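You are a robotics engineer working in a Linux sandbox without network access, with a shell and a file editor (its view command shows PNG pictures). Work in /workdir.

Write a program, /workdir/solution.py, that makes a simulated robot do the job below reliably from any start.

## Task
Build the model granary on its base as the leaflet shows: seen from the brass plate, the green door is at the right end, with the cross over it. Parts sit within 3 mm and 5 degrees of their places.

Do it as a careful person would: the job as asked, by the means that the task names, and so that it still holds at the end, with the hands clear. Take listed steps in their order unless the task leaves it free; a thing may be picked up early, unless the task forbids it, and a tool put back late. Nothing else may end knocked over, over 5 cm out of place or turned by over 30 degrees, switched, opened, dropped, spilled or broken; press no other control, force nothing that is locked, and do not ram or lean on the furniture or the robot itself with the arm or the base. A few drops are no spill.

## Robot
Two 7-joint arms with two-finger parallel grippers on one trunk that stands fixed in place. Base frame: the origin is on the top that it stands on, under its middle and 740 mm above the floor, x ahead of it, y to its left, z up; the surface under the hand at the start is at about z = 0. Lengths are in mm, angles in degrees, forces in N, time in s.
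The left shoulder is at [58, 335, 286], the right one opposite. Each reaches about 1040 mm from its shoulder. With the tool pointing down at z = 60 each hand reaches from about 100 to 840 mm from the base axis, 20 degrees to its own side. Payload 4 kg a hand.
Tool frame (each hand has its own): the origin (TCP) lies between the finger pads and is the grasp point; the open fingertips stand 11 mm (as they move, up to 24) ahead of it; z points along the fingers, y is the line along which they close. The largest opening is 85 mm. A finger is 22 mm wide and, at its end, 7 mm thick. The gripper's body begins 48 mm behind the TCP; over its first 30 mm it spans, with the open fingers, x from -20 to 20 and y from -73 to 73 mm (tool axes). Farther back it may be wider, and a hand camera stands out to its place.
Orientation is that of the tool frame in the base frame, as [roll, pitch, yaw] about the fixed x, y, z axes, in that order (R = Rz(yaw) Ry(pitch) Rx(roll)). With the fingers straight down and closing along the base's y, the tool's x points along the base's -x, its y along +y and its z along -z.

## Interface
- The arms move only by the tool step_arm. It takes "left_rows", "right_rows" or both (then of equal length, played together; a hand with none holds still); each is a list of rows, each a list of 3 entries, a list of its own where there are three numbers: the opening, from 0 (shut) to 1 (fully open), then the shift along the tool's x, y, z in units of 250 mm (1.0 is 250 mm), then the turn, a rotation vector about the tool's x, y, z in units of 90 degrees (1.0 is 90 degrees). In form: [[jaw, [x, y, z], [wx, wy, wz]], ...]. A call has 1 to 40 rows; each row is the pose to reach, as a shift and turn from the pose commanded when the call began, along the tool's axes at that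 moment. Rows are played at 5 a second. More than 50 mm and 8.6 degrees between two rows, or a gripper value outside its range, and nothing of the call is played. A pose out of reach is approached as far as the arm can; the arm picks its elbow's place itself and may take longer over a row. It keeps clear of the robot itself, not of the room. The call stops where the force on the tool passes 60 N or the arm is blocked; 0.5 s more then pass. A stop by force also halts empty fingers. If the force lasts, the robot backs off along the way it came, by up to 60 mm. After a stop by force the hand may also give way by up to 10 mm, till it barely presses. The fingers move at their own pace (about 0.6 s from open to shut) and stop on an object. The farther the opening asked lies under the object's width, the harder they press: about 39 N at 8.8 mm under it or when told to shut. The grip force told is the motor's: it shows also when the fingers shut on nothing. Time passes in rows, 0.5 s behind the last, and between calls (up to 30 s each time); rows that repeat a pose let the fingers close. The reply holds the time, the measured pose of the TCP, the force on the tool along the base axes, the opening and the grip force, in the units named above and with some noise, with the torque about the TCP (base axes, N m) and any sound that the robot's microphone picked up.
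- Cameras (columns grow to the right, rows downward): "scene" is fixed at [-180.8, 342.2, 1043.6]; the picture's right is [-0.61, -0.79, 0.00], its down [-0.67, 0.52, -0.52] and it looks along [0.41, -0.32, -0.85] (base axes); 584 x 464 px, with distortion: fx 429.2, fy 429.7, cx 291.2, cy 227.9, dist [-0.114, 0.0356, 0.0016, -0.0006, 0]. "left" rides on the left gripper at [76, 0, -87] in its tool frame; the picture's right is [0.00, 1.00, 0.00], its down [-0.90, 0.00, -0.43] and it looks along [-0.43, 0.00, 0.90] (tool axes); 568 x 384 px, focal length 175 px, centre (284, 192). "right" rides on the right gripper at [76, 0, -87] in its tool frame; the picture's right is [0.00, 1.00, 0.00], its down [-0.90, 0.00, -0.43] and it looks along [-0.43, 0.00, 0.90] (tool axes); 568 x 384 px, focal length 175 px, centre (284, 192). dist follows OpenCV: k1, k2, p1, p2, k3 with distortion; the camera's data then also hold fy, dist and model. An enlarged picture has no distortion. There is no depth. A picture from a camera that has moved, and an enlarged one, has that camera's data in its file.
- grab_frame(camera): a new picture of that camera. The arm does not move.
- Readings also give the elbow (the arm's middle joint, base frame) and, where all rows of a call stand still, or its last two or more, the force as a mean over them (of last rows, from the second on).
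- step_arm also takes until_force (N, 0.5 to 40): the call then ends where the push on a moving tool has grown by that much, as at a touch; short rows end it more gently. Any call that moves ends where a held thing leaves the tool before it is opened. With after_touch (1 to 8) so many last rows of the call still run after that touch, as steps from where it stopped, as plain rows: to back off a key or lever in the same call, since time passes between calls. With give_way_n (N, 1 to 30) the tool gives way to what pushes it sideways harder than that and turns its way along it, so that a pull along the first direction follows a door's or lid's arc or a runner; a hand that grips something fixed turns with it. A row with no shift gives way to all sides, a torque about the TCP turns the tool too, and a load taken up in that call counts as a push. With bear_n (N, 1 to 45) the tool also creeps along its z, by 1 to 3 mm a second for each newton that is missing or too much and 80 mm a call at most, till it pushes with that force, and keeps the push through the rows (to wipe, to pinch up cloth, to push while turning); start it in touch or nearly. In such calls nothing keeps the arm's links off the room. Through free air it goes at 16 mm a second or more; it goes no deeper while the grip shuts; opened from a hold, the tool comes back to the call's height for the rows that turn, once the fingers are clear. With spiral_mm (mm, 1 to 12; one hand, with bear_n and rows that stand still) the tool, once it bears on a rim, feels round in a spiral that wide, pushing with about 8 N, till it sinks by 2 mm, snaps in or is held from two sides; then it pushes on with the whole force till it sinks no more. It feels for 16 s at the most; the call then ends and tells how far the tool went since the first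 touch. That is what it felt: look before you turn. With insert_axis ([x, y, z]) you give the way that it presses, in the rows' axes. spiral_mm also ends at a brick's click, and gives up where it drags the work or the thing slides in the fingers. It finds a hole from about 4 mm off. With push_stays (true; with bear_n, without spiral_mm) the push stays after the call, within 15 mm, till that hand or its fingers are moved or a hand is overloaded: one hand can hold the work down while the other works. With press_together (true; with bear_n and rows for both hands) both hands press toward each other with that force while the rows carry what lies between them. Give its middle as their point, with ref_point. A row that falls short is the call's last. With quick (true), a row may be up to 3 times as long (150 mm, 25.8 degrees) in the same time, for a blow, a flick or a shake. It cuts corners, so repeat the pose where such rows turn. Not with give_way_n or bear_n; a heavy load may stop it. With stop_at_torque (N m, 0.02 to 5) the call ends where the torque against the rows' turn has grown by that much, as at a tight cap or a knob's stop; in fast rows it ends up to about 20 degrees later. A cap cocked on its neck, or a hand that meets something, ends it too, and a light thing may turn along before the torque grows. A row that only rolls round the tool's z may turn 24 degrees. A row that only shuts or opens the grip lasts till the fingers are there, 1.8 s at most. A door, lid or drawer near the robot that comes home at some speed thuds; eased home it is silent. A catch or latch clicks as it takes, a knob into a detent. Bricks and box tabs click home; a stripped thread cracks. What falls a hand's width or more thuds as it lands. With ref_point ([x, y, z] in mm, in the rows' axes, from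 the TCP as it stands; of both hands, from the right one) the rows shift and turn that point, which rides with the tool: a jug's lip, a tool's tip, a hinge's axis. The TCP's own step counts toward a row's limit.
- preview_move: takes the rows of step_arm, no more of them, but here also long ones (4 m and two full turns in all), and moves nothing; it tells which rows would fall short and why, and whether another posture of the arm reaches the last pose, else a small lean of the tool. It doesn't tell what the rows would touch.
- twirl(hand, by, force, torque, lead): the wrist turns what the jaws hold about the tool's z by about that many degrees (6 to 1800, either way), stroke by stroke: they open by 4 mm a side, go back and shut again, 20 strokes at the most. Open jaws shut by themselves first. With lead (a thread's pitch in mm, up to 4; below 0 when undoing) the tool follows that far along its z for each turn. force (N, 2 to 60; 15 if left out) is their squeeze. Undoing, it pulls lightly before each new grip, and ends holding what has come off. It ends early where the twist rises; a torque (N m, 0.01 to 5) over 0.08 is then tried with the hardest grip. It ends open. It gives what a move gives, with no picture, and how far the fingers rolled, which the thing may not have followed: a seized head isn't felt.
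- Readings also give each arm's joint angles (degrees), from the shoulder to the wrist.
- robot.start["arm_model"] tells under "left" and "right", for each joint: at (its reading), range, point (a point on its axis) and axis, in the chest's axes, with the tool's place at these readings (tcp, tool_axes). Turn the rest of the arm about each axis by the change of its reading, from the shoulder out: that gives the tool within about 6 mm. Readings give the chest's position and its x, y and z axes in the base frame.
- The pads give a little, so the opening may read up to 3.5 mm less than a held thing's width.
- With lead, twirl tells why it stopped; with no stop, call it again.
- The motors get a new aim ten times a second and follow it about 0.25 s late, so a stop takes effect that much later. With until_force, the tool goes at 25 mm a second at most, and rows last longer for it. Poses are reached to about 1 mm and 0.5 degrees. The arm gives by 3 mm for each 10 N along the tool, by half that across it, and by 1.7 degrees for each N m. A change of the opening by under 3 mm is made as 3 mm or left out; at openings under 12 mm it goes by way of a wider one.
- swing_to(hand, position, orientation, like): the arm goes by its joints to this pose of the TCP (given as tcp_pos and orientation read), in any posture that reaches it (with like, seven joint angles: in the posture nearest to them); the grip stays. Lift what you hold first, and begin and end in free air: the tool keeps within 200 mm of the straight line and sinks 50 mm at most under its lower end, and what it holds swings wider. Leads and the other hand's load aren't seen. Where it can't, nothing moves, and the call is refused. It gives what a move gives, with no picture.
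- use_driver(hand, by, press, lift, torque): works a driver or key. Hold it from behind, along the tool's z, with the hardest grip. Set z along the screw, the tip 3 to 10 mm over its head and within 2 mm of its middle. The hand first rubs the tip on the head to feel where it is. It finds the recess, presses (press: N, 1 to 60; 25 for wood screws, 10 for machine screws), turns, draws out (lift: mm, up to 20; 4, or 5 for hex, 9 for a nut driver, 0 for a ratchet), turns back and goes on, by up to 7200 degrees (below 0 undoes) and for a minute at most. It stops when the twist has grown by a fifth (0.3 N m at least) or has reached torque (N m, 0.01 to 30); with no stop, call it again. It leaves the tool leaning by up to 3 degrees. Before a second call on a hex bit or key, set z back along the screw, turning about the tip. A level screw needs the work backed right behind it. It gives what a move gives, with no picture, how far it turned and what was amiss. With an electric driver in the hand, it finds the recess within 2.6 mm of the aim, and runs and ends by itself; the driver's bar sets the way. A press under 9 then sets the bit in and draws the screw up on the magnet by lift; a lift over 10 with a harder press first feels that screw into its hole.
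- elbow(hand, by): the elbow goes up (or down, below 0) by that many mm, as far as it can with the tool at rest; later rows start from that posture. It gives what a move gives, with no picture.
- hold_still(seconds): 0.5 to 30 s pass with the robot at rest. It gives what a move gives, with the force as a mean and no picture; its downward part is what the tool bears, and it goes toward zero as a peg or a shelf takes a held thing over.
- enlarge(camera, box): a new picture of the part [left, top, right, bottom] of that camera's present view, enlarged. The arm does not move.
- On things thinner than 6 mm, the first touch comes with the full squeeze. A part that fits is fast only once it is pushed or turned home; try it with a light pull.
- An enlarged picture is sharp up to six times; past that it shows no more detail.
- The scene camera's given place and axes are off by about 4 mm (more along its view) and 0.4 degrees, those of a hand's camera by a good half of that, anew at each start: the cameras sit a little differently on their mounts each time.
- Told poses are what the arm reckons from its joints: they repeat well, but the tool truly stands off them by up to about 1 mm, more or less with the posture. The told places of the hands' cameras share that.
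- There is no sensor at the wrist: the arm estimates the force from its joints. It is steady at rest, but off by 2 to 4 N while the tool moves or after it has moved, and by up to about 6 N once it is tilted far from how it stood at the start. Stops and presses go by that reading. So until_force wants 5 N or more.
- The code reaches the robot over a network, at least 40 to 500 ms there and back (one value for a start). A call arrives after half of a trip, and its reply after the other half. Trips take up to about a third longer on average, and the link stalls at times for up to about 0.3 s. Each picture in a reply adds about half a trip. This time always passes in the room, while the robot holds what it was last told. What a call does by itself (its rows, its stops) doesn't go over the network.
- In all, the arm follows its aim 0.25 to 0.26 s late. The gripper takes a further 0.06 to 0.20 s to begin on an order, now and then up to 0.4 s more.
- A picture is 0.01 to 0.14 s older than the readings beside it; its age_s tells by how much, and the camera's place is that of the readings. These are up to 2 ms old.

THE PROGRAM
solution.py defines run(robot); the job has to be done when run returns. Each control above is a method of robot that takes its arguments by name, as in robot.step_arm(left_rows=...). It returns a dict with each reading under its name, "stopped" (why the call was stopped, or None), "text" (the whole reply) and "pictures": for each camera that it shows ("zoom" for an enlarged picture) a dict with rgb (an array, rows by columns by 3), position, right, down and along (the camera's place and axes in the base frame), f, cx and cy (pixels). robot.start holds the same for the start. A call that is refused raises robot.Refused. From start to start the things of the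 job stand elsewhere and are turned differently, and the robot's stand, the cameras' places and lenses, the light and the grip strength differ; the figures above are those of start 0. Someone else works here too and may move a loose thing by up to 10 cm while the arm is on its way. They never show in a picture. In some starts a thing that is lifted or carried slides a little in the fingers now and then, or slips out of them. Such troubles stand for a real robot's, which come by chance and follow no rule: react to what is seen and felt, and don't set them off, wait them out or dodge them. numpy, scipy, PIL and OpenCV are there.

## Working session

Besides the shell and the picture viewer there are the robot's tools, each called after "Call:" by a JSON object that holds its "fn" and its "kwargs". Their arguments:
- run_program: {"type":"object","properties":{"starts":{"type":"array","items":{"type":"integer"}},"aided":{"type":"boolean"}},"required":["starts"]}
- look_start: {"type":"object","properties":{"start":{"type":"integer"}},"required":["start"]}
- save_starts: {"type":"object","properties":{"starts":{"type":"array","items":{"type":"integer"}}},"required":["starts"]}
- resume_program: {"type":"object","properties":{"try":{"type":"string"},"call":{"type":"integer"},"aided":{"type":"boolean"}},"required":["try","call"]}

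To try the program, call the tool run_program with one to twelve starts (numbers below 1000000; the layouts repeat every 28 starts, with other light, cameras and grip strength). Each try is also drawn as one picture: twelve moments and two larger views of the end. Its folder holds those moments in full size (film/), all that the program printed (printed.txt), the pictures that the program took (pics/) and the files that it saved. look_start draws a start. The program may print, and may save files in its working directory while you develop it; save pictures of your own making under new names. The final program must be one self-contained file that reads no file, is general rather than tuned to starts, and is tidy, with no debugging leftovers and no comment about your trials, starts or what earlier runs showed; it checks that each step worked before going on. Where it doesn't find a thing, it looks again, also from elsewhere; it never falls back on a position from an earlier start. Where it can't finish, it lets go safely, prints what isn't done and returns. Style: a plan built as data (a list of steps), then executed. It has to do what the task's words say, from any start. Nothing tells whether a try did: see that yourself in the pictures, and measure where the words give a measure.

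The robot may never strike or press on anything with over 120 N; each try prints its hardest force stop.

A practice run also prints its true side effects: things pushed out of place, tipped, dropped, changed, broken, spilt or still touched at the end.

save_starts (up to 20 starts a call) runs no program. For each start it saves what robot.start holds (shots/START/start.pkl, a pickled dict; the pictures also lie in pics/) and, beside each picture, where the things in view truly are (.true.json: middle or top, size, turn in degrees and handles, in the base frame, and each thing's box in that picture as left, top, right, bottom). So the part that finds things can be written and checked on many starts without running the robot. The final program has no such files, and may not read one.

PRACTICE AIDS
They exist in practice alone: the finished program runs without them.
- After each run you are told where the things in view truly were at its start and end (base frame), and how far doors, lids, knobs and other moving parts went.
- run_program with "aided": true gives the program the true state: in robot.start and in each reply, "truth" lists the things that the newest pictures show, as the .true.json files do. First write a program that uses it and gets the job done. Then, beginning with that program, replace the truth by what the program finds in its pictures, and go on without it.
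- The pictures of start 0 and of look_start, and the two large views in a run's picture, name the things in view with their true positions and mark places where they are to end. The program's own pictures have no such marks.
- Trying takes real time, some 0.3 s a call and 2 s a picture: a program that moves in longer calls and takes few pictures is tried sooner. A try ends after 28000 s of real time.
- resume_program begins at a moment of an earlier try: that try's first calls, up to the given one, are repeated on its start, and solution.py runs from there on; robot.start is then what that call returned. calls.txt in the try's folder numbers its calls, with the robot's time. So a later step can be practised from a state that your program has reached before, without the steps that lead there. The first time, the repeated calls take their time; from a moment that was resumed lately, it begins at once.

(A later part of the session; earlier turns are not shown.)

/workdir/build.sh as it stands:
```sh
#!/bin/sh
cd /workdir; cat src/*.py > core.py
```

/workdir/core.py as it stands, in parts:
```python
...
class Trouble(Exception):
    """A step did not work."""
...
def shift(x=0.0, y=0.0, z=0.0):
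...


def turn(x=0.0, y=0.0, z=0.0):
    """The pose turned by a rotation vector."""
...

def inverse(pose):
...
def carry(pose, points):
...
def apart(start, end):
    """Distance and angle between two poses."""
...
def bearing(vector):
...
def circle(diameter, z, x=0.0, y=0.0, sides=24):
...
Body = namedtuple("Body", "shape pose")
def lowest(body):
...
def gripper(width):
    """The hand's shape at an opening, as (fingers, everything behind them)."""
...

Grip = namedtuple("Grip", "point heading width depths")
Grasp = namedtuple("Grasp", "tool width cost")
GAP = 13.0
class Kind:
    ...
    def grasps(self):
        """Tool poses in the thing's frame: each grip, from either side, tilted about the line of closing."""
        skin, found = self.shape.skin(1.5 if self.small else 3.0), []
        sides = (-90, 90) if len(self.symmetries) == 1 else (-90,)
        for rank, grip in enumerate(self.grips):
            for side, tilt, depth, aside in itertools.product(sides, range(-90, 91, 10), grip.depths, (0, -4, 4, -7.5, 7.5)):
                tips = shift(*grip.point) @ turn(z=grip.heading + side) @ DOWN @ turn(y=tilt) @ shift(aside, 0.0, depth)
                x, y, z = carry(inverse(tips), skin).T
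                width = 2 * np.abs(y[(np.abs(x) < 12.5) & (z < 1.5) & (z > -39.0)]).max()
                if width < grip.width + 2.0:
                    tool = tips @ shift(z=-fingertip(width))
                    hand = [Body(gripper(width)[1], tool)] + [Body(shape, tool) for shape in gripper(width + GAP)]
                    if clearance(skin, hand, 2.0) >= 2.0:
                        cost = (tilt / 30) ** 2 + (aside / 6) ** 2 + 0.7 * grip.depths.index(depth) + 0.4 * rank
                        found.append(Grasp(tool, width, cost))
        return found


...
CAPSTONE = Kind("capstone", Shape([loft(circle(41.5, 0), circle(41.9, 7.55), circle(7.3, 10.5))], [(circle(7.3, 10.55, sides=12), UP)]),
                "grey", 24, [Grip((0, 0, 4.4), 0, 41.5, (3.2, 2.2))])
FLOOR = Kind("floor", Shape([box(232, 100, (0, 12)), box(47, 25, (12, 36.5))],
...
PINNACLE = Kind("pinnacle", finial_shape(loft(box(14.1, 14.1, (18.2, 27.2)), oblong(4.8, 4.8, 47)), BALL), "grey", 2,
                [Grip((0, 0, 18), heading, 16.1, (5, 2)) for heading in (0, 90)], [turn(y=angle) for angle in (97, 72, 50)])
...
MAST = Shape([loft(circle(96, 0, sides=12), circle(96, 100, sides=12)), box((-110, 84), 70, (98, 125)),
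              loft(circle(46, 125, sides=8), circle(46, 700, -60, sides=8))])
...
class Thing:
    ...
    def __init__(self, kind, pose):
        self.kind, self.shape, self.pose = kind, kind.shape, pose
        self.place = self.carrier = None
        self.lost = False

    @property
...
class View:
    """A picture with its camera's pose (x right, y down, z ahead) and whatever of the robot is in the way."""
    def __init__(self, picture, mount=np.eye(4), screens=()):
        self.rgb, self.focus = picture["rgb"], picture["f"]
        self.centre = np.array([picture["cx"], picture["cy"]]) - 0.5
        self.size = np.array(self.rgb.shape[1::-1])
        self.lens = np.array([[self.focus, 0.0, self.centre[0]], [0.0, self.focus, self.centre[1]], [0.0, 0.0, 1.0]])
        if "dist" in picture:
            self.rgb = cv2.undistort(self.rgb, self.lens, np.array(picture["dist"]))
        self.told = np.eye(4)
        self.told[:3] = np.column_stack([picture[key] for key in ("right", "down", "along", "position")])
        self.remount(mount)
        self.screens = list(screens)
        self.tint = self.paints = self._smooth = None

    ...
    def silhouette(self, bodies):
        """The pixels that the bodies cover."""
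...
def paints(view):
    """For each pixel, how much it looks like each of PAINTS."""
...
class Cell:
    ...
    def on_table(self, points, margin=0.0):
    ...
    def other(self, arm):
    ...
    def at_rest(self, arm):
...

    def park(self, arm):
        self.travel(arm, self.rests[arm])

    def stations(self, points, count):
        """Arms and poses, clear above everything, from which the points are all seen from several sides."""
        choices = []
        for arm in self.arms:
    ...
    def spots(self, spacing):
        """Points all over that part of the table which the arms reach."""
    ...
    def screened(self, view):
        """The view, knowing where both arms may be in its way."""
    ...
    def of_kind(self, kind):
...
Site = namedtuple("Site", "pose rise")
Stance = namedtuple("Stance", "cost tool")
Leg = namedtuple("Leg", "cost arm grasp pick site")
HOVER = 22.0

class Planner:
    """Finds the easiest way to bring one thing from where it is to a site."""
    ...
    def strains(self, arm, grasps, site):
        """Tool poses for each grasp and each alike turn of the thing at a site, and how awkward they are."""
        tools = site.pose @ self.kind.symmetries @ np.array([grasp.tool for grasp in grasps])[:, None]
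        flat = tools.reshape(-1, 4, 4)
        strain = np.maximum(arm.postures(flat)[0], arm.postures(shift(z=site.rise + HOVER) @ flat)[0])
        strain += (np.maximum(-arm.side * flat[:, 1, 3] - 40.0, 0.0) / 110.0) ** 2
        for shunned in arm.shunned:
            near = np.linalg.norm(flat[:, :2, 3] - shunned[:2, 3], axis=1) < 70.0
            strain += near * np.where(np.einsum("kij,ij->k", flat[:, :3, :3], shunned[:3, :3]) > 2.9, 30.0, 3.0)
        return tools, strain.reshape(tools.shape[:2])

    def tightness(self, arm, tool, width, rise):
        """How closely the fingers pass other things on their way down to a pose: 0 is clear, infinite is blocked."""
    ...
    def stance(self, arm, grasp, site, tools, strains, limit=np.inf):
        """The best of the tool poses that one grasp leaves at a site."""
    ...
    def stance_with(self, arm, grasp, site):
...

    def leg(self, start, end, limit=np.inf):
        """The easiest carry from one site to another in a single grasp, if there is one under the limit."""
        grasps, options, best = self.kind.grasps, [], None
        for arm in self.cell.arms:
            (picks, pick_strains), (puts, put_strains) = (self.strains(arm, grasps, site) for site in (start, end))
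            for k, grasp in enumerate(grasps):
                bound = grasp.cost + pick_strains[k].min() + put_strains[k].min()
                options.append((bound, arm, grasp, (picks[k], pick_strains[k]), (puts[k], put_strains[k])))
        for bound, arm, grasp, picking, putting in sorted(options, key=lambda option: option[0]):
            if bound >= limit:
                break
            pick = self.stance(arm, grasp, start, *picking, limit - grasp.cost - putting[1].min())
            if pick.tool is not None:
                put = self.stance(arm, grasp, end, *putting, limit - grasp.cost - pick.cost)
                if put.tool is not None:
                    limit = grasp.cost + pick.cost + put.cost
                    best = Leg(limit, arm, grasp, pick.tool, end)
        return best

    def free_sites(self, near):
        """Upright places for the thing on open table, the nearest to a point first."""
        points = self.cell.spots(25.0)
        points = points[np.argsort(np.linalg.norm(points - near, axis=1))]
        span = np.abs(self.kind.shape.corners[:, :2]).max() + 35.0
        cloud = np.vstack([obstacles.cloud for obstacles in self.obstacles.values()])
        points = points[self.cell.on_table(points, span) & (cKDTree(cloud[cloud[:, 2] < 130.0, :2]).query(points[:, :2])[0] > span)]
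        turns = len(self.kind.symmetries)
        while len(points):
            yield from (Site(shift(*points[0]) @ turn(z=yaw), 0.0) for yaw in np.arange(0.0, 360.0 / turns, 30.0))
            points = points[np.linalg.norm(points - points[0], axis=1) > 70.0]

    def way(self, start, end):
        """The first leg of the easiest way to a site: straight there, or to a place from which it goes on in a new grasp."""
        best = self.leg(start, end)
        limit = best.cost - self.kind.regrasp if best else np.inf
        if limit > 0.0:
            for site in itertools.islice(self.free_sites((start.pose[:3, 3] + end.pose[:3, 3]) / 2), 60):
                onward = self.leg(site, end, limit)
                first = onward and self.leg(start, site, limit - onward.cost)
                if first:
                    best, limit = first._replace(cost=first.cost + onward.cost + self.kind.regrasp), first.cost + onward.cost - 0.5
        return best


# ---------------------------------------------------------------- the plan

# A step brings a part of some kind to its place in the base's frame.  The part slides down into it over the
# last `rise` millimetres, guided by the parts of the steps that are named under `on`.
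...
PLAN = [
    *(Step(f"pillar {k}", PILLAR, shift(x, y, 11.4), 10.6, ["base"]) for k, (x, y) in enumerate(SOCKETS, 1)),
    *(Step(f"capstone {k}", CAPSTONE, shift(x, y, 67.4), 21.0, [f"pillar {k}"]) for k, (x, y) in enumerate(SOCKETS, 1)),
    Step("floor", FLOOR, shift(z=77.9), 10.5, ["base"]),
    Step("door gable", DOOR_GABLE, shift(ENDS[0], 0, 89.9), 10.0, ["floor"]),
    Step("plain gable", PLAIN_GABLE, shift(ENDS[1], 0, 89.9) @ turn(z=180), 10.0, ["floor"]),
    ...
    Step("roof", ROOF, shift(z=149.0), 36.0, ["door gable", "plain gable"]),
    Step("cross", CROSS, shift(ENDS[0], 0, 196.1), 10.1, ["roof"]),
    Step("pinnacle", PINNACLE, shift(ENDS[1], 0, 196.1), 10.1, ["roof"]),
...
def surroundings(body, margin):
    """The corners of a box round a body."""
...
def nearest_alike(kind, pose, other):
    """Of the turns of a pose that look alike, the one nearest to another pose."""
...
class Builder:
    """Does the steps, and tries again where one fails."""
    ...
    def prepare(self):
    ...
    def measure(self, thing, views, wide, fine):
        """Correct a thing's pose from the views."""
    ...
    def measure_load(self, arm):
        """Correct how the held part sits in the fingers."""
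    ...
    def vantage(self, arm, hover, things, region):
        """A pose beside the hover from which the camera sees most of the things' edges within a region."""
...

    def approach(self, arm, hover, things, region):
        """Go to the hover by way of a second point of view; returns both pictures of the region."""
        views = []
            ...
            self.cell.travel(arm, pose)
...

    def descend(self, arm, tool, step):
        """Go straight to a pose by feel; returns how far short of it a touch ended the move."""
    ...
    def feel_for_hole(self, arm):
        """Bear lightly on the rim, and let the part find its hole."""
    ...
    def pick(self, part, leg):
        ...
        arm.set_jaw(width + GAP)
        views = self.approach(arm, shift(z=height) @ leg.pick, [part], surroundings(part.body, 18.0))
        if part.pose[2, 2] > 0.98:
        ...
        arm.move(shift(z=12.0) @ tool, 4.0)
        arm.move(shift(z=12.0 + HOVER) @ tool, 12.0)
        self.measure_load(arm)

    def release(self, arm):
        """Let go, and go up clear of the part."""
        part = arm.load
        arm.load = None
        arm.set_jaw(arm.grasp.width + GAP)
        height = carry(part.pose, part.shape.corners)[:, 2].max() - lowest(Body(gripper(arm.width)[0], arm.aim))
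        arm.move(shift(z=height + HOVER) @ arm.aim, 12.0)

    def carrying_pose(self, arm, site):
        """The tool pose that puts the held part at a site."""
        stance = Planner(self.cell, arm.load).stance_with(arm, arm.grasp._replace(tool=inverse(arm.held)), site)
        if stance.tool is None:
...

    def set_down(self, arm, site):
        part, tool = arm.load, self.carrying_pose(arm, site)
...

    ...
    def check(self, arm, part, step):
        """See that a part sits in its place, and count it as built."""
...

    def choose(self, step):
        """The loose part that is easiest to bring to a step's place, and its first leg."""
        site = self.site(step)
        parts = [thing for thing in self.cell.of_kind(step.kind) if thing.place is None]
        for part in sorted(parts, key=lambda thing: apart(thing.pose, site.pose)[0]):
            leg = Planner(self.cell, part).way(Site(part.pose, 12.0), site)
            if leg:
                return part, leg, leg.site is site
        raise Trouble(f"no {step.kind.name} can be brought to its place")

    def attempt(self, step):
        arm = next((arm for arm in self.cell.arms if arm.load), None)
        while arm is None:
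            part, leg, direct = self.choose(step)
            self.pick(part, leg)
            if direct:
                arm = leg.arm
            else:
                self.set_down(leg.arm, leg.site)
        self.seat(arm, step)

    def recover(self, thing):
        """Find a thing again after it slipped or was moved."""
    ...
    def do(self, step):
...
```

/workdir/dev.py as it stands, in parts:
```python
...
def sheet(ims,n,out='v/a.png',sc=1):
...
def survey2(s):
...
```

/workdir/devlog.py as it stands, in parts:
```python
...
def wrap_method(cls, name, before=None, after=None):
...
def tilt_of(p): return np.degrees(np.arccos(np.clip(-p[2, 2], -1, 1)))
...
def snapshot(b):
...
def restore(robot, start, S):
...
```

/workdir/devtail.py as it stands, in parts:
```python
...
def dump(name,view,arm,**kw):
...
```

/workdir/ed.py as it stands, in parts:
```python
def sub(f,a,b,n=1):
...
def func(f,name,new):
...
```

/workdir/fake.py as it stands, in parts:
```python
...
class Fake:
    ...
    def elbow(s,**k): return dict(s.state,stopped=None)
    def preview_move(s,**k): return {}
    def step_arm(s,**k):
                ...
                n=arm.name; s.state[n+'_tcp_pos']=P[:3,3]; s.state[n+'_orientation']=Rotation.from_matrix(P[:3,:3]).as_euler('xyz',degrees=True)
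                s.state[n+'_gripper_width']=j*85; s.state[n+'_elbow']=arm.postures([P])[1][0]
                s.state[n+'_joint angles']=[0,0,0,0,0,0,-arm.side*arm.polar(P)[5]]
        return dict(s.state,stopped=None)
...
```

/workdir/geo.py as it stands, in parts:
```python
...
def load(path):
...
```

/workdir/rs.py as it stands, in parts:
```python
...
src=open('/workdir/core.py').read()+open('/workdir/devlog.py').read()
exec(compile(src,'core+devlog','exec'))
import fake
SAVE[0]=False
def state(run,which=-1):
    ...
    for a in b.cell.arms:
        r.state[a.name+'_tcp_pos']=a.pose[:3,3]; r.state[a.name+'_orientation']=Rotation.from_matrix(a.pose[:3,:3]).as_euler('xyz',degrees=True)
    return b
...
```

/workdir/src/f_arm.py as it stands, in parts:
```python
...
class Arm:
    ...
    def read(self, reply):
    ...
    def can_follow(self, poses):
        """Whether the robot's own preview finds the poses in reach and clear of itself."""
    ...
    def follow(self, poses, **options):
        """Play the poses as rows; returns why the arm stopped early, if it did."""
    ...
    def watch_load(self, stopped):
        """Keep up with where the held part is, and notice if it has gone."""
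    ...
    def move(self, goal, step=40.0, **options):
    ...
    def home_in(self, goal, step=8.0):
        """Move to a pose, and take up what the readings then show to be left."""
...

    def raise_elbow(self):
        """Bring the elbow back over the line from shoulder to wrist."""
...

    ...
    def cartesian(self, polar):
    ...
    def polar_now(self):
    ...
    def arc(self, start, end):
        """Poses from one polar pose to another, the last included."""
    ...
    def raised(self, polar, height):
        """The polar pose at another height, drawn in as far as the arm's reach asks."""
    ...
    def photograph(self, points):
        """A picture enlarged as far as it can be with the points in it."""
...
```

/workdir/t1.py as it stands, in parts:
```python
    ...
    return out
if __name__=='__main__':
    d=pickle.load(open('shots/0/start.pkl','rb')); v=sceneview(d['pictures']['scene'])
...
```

View /workdir/v/a.png

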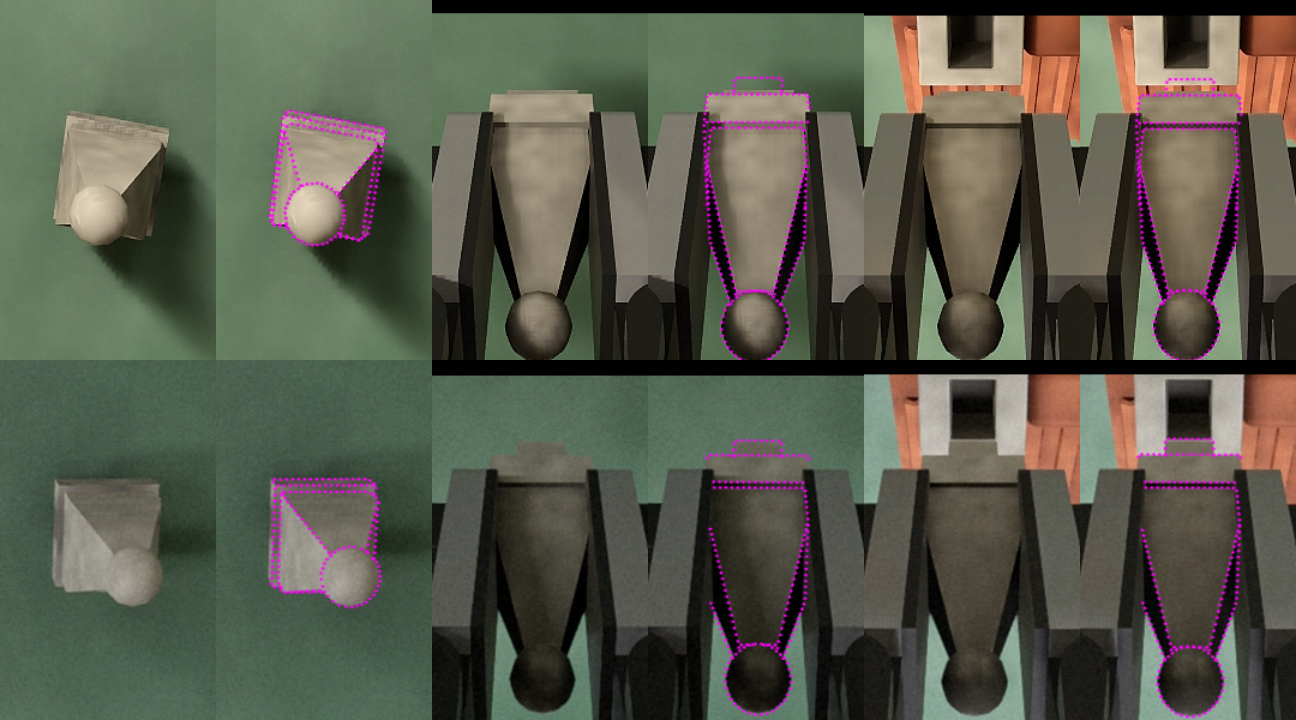

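```bash
cd /workdir
python - <<'E'
from ed import *
sub('d','''        self.told = np.eye(4)
        self.told[:3] = np.column_stack([picture[key] for key in ("right", "down", "along", "position")])
''','''        self.told = shift(*picture["position"])
        self.told[:3, :3] = Rotation.from_matrix(np.column_stack([picture[key] for key in ("right", "down", "along")])).as_matrix()
''')
for a,b in (('11.4), 10.6','12.0), 10.0'),('67.4), 21.0','68.0), 21.0'),('77.9), 10.5','79.0), 10.0'),('89.9','91.0'),('149.0','150.0'),('196.1), 10.1','197.0), 10.0')): sub('j',a,b,0)
sub('c','''(0, -4, 4, -7.5, 7.5)):''','''grip.asides):''')
sub('c','''Grip = namedtuple("Grip", "point heading width depths")''','''Grip = namedtuple("Grip", "point heading width depths asides", defaults=[(0, -4, 4, -7.5, 7.5)])''')
sub('c','''[Grip((0, 0, 4.4), 0, 41.5, (3.2, 2.2))]''','''[Grip((0, 0, 4.4), 0, 41.5, (3.2, 2.2, 1.2), (0, -4, 4, -7, 7, -9, 9))]''')
func('f','raise_elbow','''
    def unwind(self):
        """At rest, bring the elbow back over the line from shoulder to wrist and the shoulder to the middle of its range."""
        like = [-self.side * self.polar(self.aim)[1], 0.0, 0.0, 100.0, 0.0, 80.0, 0.0]
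        place = dict(position=self.aim[:3, 3].tolist(), orientation=Rotation.from_matrix(self.aim[:3, :3]).as_euler("xyz", degrees=True).tolist())
        for control, arguments in ((self.robot.elbow, dict(by=150.0)), (self.robot.swing_to, dict(place, like=like))):
            if abs(self.joints[2]) > 25.0:
                try:
                    self.read(control(hand=self.name, **arguments))
                except self.robot.Refused:
                    continue
                self.aim = self.pose
                self.watch_load(None)

    def raise_elbow(self):
        """Bring the elbow back over the line from shoulder to wrist."""
        try:
            self.read(self.robot.elbow(hand=self.name, by=150.0))
        except self.robot.Refused:
            return
        self.aim = self.pose
''')
func('h','routes','''
    def detours(self, arm, start, end):
        """Polar poses to pass on the way: up, in towards the shoulder, round it, out and down; the plainest first."""
        far, top = max(start[0], end[0]), max(start[2], end[2])
        ways = itertools.product((0.0, 35.0, 70.0, 120.0, 180.0, 260.0), [far] + [radius for radius in (520.0, 400.0, 290.0) if radius < far])
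        for lift, radius in sorted(ways, key=lambda way: way[0] + 1.2 * (far - way[1])):
            high = [arm.raised(polar, top + lift) for polar in (start, end)]
            yield [high[0], *(np.array([min(polar[0], radius), *polar[1:]]) for polar in high), high[1]]
        dice = np.random.default_rng(0)
        for _ in range(120):
            high = [arm.raised(polar, max(polar[2], dice.choice([0.0, polar[2] + 35.0, polar[2] + 100.0, 320.0]))) for polar in (start, end)]
            via = arm.raised([dice.uniform(190.0, 480.0), 0.0, 0.0, 0.0, 0.0, dice.choice([0.0, start[5], end[5]])], dice.uniform(130.0, 380.0))
            yield [high[0], *(np.array([via[0], polar[1] + dice.normal(0.0, 15.0), *via[2:]]) for polar in (start, end)), high[1]]

    def routes(self, arm, goal):
        """Free ways to a pose, as lists of poses; those that keep well clear of everything come first."""
        start, end = arm.polar_now(), arm.polar(goal)
        obstacles = self.obstacles(arm, now=True)

        @functools.cache
        def room(*polar):
            pose = arm.cartesian(polar)
            hand = arm.hand(pose, arm.width)
            return min(*map(lowest, hand), self.room(arm, pose, hand, obstacles, 22.0))

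        def clear(poses, margin):
            for polar in (arm.polar(pose).round(3) for pose in poses[len(poses) // 2::-1] + poses[len(poses) // 2:]):
                needs = [room(*one) - 3.0 + 0.06 * max(apart(arm.cartesian(one), arm.cartesian(polar))[0] - 60.0, 0.0) for one in (start, end)]
                if room(*polar) < min(margin, *needs):
                    return False
            return True

        for margin, count in ((22.0, 24), (10.0, None)):
            for vias in itertools.islice(self.detours(arm, start, end), count):
                legs = [arm.arc(a, b) for a, b in itertools.pairwise([start, *vias, end])]
                if all(clear(leg, margin) for leg in legs):
                    yield [pose for leg in legs for pose in leg + leg[-1:]][:-1]
''')
func('h','travel','''
    def follow_route(self, arm, goal, onward):
        """Take the first route that the robot can follow, also on to the onward poses; tells whether it got there."""
        for path in itertools.islice(self.routes(arm, goal), 8):
            if not path or arm.can_follow(path[::-max(2, len(path) // 18)][::-1] + onward):
                if not arm.follow(path):
                    return True
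                arm.move(shift(z=30.0) @ arm.aim)
                break
        return False

    def travel(self, arm, goal, *onward):
        self.park(self.other(arm))
        if abs(arm.joints[2]) > 80.0 and apart(arm.aim, goal)[0] > 200.0:
            self.park(arm)
        if not self.follow_route(arm, goal, list(onward)):
            if next(self.routes(arm, goal), None) is not None:
                self.park(arm)
            if not self.follow_route(arm, goal, list(onward)):
                arm.shunned.append(goal)
                raise Trouble(f"the {arm.name} arm finds no way to {goal[:3, 3].round()}")
''')
func('h','park','''
    def park(self, arm):
        if not (self.at_rest(arm) or any(self.follow_route(arm, self.rests[arm], []) for _ in range(2))):
            raise Trouble(f"the {arm.name} arm finds no way back")
        arm.unwind()
''')
sub('i','''np.where(np.einsum("kij,ij->k", flat[:, :3, :3], shunned[:3, :3]) > 2.9, 30.0, 3.0)''','''np.where(np.einsum("kij,ij->k", flat[:, :3, :3], shunned[:3, :3]) > 2.9, 50.0, 6.0)''')
func('i','leg','''
    def leg(self, start, end, limit=np.inf):
        """The easiest carry from one site to another in a single grasp, if there is one under the limit."""
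        if start is IN_HAND:
            arm = next(arm for arm in self.cell.arms if arm.load)
            put = self.stance_with(arm, arm.grasp._replace(tool=inverse(arm.held)), end)
            return Leg(put.cost, arm, arm.grasp, None, end, put.tool) if put.cost < limit else None
        grasps, options, best = self.kind.grasps, [], None
        for arm in self.cell.arms:
            (picks, pick_strains), (puts, put_strains) = (self.strains(arm, grasps, site) for site in (start, end))
            for k, grasp in enumerate(grasps):
                bound = grasp.cost + pick_strains[k].min() + put_strains[k].min()
                options.append((bound, arm, grasp, (picks[k], pick_strains[k]), (puts[k], put_strains[k])))
        for bound, arm, grasp, picking, putting in sorted(options, key=lambda option: option[0]):
            if bound >= limit:
                break
            pick = self.stance(arm, grasp, start, *picking, limit - grasp.cost - putting[1].min())
            if pick.tool is not None:
                put = self.stance(arm, grasp, end, *putting, limit - grasp.cost - pick.cost)
                if put.tool is not None:
                    limit = grasp.cost + pick.cost + put.cost
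                    best = Leg(limit, arm, grasp, pick.tool, end, put.tool)
        return best
''')
sub('i','''Leg = namedtuple("Leg", "cost arm grasp pick site")
''','''Leg = namedtuple("Leg", "cost arm grasp pick site put")
IN_HAND = None
''')
func('i','free_sites','''
    def free_sites(self, near, rest):
        """Places on open table where the thing can rest in a given way, the nearest to a point first."""
        points = self.cell.spots(25.0)
        points = points[np.argsort(np.linalg.norm(points - near, axis=1))]
        corners = carry(rest, self.kind.shape.corners)
        middle = (corners.min(0) + corners.max(0)) / 2 * [1, 1, 0]
        span = np.abs(corners - middle)[:, :2].max() + 35.0
        cloud = np.vstack([obstacles.cloud for obstacles in self.obstacles.values()])
        points = points[self.cell.on_table(points, span) & (cKDTree(cloud[cloud[:, 2] < 130.0, :2]).query(points[:, :2])[0] > span)]
        yaws = np.arange(0.0, 360.0 / len(self.kind.symmetries), 30.0) if rest[2, 2] > 0.99 else np.arange(0.0, 360.0, 45.0)
        while len(points):
            yield from (Site(shift(*points[0]) @ turn(z=yaw) @ shift(*-middle) @ rest, 0.0) for yaw in yaws)
            points = points[np.linalg.norm(points - points[0], axis=1) > 70.0]
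''')
func('i','way','''
    def way(self, start, end):
        """The first leg of the easiest way to a site: straight there, or to a place from which it goes on in a new grasp."""
        best = self.leg(start, end)
        limit = best.cost - self.kind.regrasp if best else np.inf
        near = (self.thing.pose[:3, 3] + end.pose[:3, 3]) / 2
        for rest in self.kind.rests[:1 if self.thing.pose[2, 2] > 0.9 else 2]:
            for site in itertools.islice(self.free_sites(near, rest), 60 if limit > 0.0 else 0):
                onward = self.leg(site, end, limit)
                if onward is None and best is None and rest[2, 2] < 0.9:
                    onward = self.leg(site, Site(shift(*site.pose[:2, 3]) @ turn(z=bearing(site.pose[:, 1])) @ self.kind.rests[0], 0.0))
                first = onward and self.leg(start, site, limit - onward.cost)
                if first:
                    best, limit = first._replace(cost=first.cost + onward.cost + self.kind.regrasp), first.cost + onward.cost - 0.5
        return best
''')
func('k','approach','''
    def approach(self, arm, tool, height, things, region):
        """Go to a height over a pose by way of a second point of view; returns the pictures of a region from both."""
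        hover, views = shift(z=height) @ tool, []
        try:
            self.cell.travel(arm, self.vantage(arm, hover, things, region), hover, tool)
            views.append(arm.photograph(region))
        except Lost:
            raise
        except Trouble:
            arm.shunned = arm.shunned[:-1]
        self.cell.travel(arm, hover, tool)
        return views + [arm.photograph(region)]
''')
sub('k','views = self.approach(arm, shift(z=height) @ leg.pick, [part],','views = self.approach(arm, leg.pick, height, [part],')
func('k','carrying_pose',None)
func('k','set_down','''
    def set_down(self, leg):
        arm, part = leg.arm, leg.arm.load
        self.cell.travel(arm, shift(z=HOVER) @ leg.put, leg.put)
        self.measure_load(arm)
        tool = nearest_alike(part.kind, leg.site.pose, part.pose) @ inverse(arm.held)
        arm.move(shift(z=6.0) @ tool, 10.0)
        self.descend(arm, shift(z=-1.0) @ tool, 1.2)
        self.release(arm)
''')
func('k','seat','''
    def seat(self, leg, step):
        arm, part, guides = leg.arm, leg.arm.load, [self.built[name] for name in step.on]
        region = surroundings(Body(part.shape, leg.site.pose), 28.0)
        if not part.kind.small:
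            region = np.vstack([region] + [surroundings(guide.body, 5.0) for guide in guides])
        views = self.approach(arm, leg.put, step.rise + HOVER, guides, region)
        for guide in guides:
            self.measure(guide, views, (5, 5, 3, 0, 0, 2), (3, 3, 2, 0, 0, 1))
        self.measure_load(arm)
        target = nearest_alike(part.kind, self.site(step).pose, part.pose)
        tool = target @ inverse(arm.held)
        arm.home_in(shift(z=step.rise + 3.0) @ tool)
        if self.descend(arm, shift(z=max(step.rise - 10.0, 0.0)) @ tool, 1.2) or self.descend(arm, shift(z=-0.3) @ tool, 2.5):
            self.measure_load(arm)
            if part.pose[2, 3] - target[2, 3] > 0.6 * step.rise and part.refusals >= 2:
                self.feel_for_hole(arm)
                self.measure_load(arm)
            if part.pose[2, 3] - target[2, 3] > 0.6 * step.rise:
                arm.move(shift(z=step.rise + HOVER) @ tool, 8.0)
                part.refusals += 1
                if part.kind is PINNACLE and part.refusals % 2 == 0:
                    arm.held = arm.held @ turn(z=90.0)
                raise Trouble(f"the {part.kind.name} does not go in")
        self.release(arm)
        self.check(arm, part, step)
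''')
sub('c','''        self.lost = False
''','''        self.lost, self.refusals = False, 0
''')
sub('k','''        arm.move(shift(z=12.0 + HOVER) @ tool, 12.0)
        self.measure_load(arm)
''','''        arm.move(shift(z=12.0 + HOVER) @ tool, 12.0)
        view = self.measure_load(arm)
        if part.kind is PINNACLE:
            self.tell_tenon(arm, view)

    def tell_tenon(self, arm, view):
        """The pinnacle looks the same from four sides but for its tenon: see which way that stands out against the table."""
        part = arm.load
        masks = [view.silhouette([Body(part.shape, part.pose @ turn(z=yaw))]) for yaw in (0.0, 90.0)]
        votes = [(0.5 - paints(view)[..., 0])[ndimage.binary_erosion(one & ~other)].sum() for one, other in (masks, masks[::-1])]
        if votes[1] > votes[0]:
            arm.held = arm.held @ turn(z=90.0)
            part.pose = arm.pose @ arm.held
''')
func('k','choose','''
    def choose(self, step):
        """The part for a step, be it in a hand or the nearest loose one, and the next leg of its way."""
        site = self.site(step)
        held = [arm.load for arm in self.cell.arms if arm.load]
        loose = [thing for thing in self.cell.of_kind(step.kind) if thing.place is None]
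        for part in held or sorted(loose, key=lambda thing: apart(thing.pose, site.pose)[0]):
            leg = Planner(self.cell, part).way(IN_HAND if held else Site(part.pose, 12.0), site)
            if leg:
                return part, leg
        raise Trouble(f"no {step.kind.name} can be brought to its place")
''')
func('k','attempt','''
    def attempt(self, step):
        for _ in range(8):
            part, leg = self.choose(step)
            if leg.arm.load is None:
                self.pick(part, leg)
            elif leg.site.rise == 0.0:
                self.set_down(leg)
            else:
                return self.seat(leg, step)
        raise Trouble(f"the {step.kind.name} gets no nearer to its place")
''')
E
sh build.sh
cat > t20.py <<'E'
from rs import *
b=state(sys.argv[1]); c=b.cell
for a in c.arms: a.shunned=[]; a.lens[:3,:3]=Rotation.from_matrix(a.lens[:3,:3]).as_matrix()
step=[s for s in PLAN if s.name not in b.built][0]
t=time.time(); part,leg=b.choose(step)
print=_print
print(step.name,part.pose[:3,3],leg.arm.name,'cost %.1f'%leg.cost,'tilt',leg.pick is not None and tilt_of(leg.pick),tilt_of(leg.put),leg.site.pose[:3,3],leg.site.pose[2,2],'%.1fs'%(time.time()-t))
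arm=leg.arm; t=time.time()
if leg.pick is not None: arm.width=leg.grasp.width+GAP; goal=shift(z=carry(part.pose, part.shape.corners)[:, 2].max()-lowest(Body(gripper(leg.grasp.width)[0], leg.pick))+HOVER)@leg.pick
else: goal=shift(z=leg.site.rise+HOVER)@leg.put
o=c.other(arm); o.aim=c.rests[o]
p=next(c.routes(arm,goal),None); print('route',p and len(p),'%.1fs'%(time.time()-t), arm.polar_now(), arm.polar(goal))
E
python - <<'E'
import re
s=open('rs.py').read().replace("exec(compile(src,'core+devlog','exec'))","exec(compile(src,'core+devlog','exec'))\nlog=lambda *a: None")
open('rs.py','w').write(s)
E
for s in 1 2 11 15; do python t20.py 016_start$s; done
```

```text
Traceback (most recent call last):
  File "/workdir/t20.py", line 6, in <module>
    print=_print
          ^^^^^^
NameError: name '_print' is not defined. Did you mean: 'print'?
Traceback (most recent call last):
  File "/workdir/t20.py", line 5, in <module>
    t=time.time(); part,leg=b.choose(step)
                            ~~~~~~~~^^^^^^
  File "core+devlog", line 1597, in choose
rs.Trouble: no pillar can be brought to its place
Traceback (most recent call last):
  File "/workdir/t20.py", line 6, in <module>
    print=_print
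          ^^^^^^
NameError: name '_print' is not defined. Did you mean: 'print'?
Traceback (most recent call last):
  File "/workdir/t20.py", line 6, in <module>
    print=_print
          ^^^^^^
NameError: name '_print' is not defined. Did you mean: 'print'?
```

```bash
cd /workdir; echo "print=__import__('builtins').print" >> rs.py; sed -i '/^print=_print/d' t20.py; for s in 1 11 15; do python t20.py 016_start$s; done
cat > t21.py <<'E'
from rs import *
b=state(sys.argv[1]); c=b.cell
step=[s for s in PLAN if s.name not in b.built][0]
part=[t for t in c.of_kind(step.kind) if t.place is None][0]; P=Planner(c,part); start=Site(part.pose,12)
print(part.pose, len(part.kind.grasps))
import collections
for arm in c.arms:
    tools,st=P.strains(arm,part.kind.grasps,start); res=collections.Counter(); ok=[]
    for k,g in enumerate(part.kind.grasps):
        for j in range(tools.shape[1]):
            T=tools[k,j]
            if not np.isfinite(st[k,j]): res['posture']+=1
            elif lowest(Body(gripper(g.width)[0],T))<.9: res['table']+=1
            elif not np.isfinite(P.tightness(arm,T,g.width,12)): res['tight']+=1
            else: ok.append((round(st[k,j]+g.cost+P.tightness(arm,T,g.width,12),1),round(tilt_of(T)),round(tilt_of(g.tool))))
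    print(arm.name,res,sorted(ok)[:12])
E
python t21.py 016_start2
```

```text
pillar 4 [  6.57 182.74  33.54] left cost 1.8 tilt False 20.718663397428156 [ 244.29 -184.77   11.42] 0.9999999999999999 1.0s
route 40 0.4s [ 159.05 -110.29   86.49   10.56   16.99  -31.87] [548.02 -69.93  97.12 -19.5    7.04  70.06]
capstone 2 [-26.14 -82.56   0.  ] left cost 5.2 tilt 20.00000000000001 19.999999999999975 [ 292.94 -177.6    67.3 ] 1.0000000000000002 2.3s
route None 2.7s [547.5  -71.14 121.13   4.11   9.39 -23.61] [ 421.83 -101.78   56.94   -8.99   17.87 -153.29]
capstone 1 [ 79.71 226.28   0.  ] left cost 4.0 tilt 30.00000000000003 29.999999999999993 [312.62 110.86  67.35] 1.0 1.1s
route 38 0.1s [290.  70. 350.   0.  -0.   0.] [109.96 -78.91  57.05  -2.14  29.92   4.1 ]
[[ -0.06   0.54  -0.84 231.8 ]
 [  0.01   0.84   0.54 310.11]
 [  1.     0.02  -0.06  12.43]
 [  0.     0.     0.     1.  ]] 190
left Counter({'table': 532, 'posture': 212, 'tight': 16}) []
right Counter({'posture': 598, 'table': 148, 'tight': 14}) []
```

```bash
cd /workdir; python - <<'E'
from ed import *
sub('c','range(-90, 91, 10), grip.depths','range(-steepest, steepest + 1, 10), grip.depths')
sub('c','''        sides = (-90, 90) if len(self.symmetries) == 1 else (-90,)
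''','''        sides = (-90, 90) if len(self.symmetries) == 1 else (-90,)
        steepest = 140 if len(self.rests) > 1 else 90
''')
sub('fake.py',"s.state[n+'_gripper_width']=j*85;","s.state[n+'_gripper_width']=max(j*85,getattr(arm,'block',0));")
sub('fake.py',"    def preview_move(s,**k): return {}","    def swing_to(s,**k): return dict(s.state,stopped=None)\n    def preview_move(s,**k): return {}")
E
sh build.sh; python t21.py 016_start2; python t20.py 016_start2
cat > sim.py <<'E'
"offline: the whole plan with a kinematic robot and no vision. sim.py LAYOUT.. ; layouts come from lay/N.pkl"
from rs import *
import rs, dev
def layout(n):
    S=pickle.load(open(f'/workdir/lay/{n}.pkl','rb')); r=fake.Fake(0); r.state=dict(S['start'])
    b=restore(r,S['start'],S['state']); r.cell=c=b.cell
    for a in c.arms:
        a.lens[:3,:3]=Rotation.from_matrix(a.lens[:3,:3]).as_matrix(); a.aim=a.pose=c.rests[a]; a.joints=np.zeros(7); a.shunned=[]
        r.state[a.name+'_tcp_pos']=a.pose[:3,3]; r.state[a.name+'_orientation']=Rotation.from_matrix(a.pose[:3,:3]).as_euler('xyz',degrees=True); r.state[a.name+'_joint angles']=[0]*7
    return b
OUT=[]
Builder.measure=lambda *a,**k: None
Builder.measure_load=lambda *a,**k: None
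Builder.tell_tenon=lambda *a: None
rs.keep=lambda *a: None
rs.print=lambda *a: OUT.append('['+' '.join(map(str,a)).replace('the ','')+']')
def pre(s,part,leg): leg.arm.block=leg.grasp.width; OUT.append('%s:%s%.0f/%.0f'%(part.kind.name[:3],leg.arm.name[0],leg.cost,tilt_of(leg.pick))) if leg.cost>4 or '-v' in sys.argv else None
wrap_method(Builder,'pick',pre)
wrap_method(Builder,'release',lambda s,arm: setattr(arm,'block',0))
if __name__=='__main__':
  for n in [a for a in sys.argv[1:] if a[0]!='-']:
    b=layout(n); OUT.clear(); t=time.time()
    for st in PLAN:
        try: b.do(st)
        except Trouble as e:
            OUT.append('FAIL '+st.name); 
            for a in b.cell.arms: a.load=None; a.block=0
            p=[t for t in b.cell.of_kind(st.kind) if t.place is None][0]; p.pose=b.site(st).pose; p.place=st.place; b.built[st.name]=p
    print(n,'%.0fs'%(time.time()-t),' '.join(k for i,k in enumerate(OUT) if i==0 or k!=OUT[i-1]),flush=True)
E
cat > mklay.py <<'E'
"collect the first state of each layout into lay/"
from rs import *
os.makedirs('lay',exist_ok=True)
for d in sorted(glob.glob('runs/*_start*')):
    n=int(d.split('start')[1])%28; f=sorted(glob.glob(d+'/states/*pillar_1.pkl'))
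    if f and 'lost' in (S:=pickle.load(open(f[0],'rb'))): pickle.dump(dict(start=pickle.load(open(d+'/start.pkl','rb')),state=S),open(f'lay/{n}.pkl','wb'))
import dev
for n in (7,10,13,22,23,24,26,27):
    if not os.path.exists(f'lay/{n}.pkl'):
        D=pickle.load(open(sorted(glob.glob(f'runs/*_start{n}/survey2.pkl'))[-1],'rb'))
        r=fake.Fake(n); r.start=D['start']; r.state=dict(r.start); b=Builder(r); c=r.cell=b.cell; W={a:[] for a in c.arms}
        for d in D['views']:
            P=d['pose']; v=View(dict(rgb=d['rgb'],right=P[:3,0],down=P[:3,1],along=P[:3,2],position=P[:3,3],f=d['focus'],cx=d['centre'][0]+.5,cy=d['centre'][1]+.5),np.eye(4),[Body(s,d['tool']) for s in gripper(d['width'])])
            for a,(p,e,w) in zip(c.arms,d['arms']): a.pose,a.elbow,a.width=p,e,w
            W[[a for a in c.arms if a.name==d['hand']][0]].append(c.screened(v))
        c.first_survey=lambda: W; b.prepare()
        pickle.dump(dict(start=D['start'],state=snapshot(b)),open(f'lay/{n}.pkl','wb')); print(n,[t.kind.name for t in c.things if t.lost])
E
python mklay.py; ls lay
```

```text
[[ -0.06   0.54  -0.84 231.8 ]
 [  0.01   0.84   0.54 310.11]
 [  1.     0.02  -0.06  12.43]
 [  0.     0.     0.     1.  ]] 246
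left Counter({'table': 656, 'posture': 308, 'tight': 17}) [(np.float64(18.7), 27, 120), (np.float64(21.3), 37, 130), (np.float64(22.1), 27, 120)]
right Counter({'posture': 710, 'table': 248, 'tight': 16}) [(np.float64(18.9), 7, 100), (np.float64(18.9), 7, 100), (np.float64(19.4), 7, 100), (np.float64(20.7), 7, 100), (np.float64(21.1), 7, 100), (np.float64(22.9), 17, 110), (np.float64(22.9), 17, 110), (np.float64(25.4), 27, 120), (np.float64(28.2), 37, 130), (np.float64(28.9), 27, 120)]
pillar 6 [231.8  310.11  12.43] left cost 31.1 tilt 26.75954117122567 26.34999999999997 [192.26 191.82  12.2 ] -0.0636614381316129 12.5s
route 42 0.1s [305.74 -41.16 133.06  -0.09   0.93 -61.54] [135.6    1.36  72.32  15.95  21.49 145.96]
7 []
10 []
13 []
22 []
23 []
24 []
26 []
27 []
0.pkl
1.pkl
10.pkl
11.pkl
13.pkl
15.pkl
2.pkl
22.pkl
23.pkl
24.pkl
26.pkl
27.pkl
3.pkl
7.pkl
```

```bash
cd /workdir; export OMP_NUM_THREADS=1 OPENBLAS_NUM_THREADS=1; (timeout 560 python sim.py 22 24 26 27 > /tmp/o1 2>&1 &) ; timeout 560 python sim.py 0 1 11 15 10 13 > /tmp/o2 2>&1; sleep 5; cat /tmp/o1 /tmp/o2 | cut -c1-900
```

```text
22 36s [back wall: no wall can be brought to its place] FAIL back wall pin:r5/30
0 23s pil:r5/10 cap:r4/0 cap:r6/0
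1 21s pil:l5/30 pil:l4/10 cap:r4/10 cap:l6/10 cap:l4/0
11 23s pil:r5/10 cap:l5/20 cap:r5/0
15 20s 
10 19s cap:r4/0
13 21s pil:r8/30 cap:l4/30 pin:l6/0
```

```bash
cd /workdir; cat > map.py <<'E'
"top view sketches of layouts"
from sim import *
def sketch(b,name,sc=.42):
    c=b.cell; im=np.full((480,720,3),255,np.uint8); px=lambda p: np.column_stack([360-np.atleast_2d(p)[:,1]*sc,400-np.atleast_2d(p)[:,0]*sc]).astype(np.int32)
    cv2.fillPoly(im,[px(c.corners)],(200,230,200))
    for a in c.arms:
        for r in (49,728): cv2.circle(im,tuple(px(a.shoulder)[0]),int(r*sc),(120,120,255),1)
        cv2.drawMarker(im,tuple(px(c.rests[a][:3,3])[0]),(0,0,255),0,8)
    for t,col in [(Body(MAST,np.eye(4)),(0,0,0))]+[(t.body,{'red':(200,60,40),'wood':(210,170,90),'grey':(110,110,110)}[t.kind.paint]) for t in c.things if not t.lost]:
        for s in t.shape.solids: cv2.polylines(im,[cv2.convexHull(px(carry(t.pose,s.corners)))],True,col,1)
    cv2.putText(im,str(name),(4,20),0,.7,(0,0,0),2); return im
if __name__=='__main__': dev.sheet([sketch(layout(n),n) for n in sys.argv[1:]],2)
E
python map.py 22 24 26 27; cat /tmp/o1
```

```text
22 36s [back wall: no wall can be brought to its place] FAIL back wall pin:r5/30
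```

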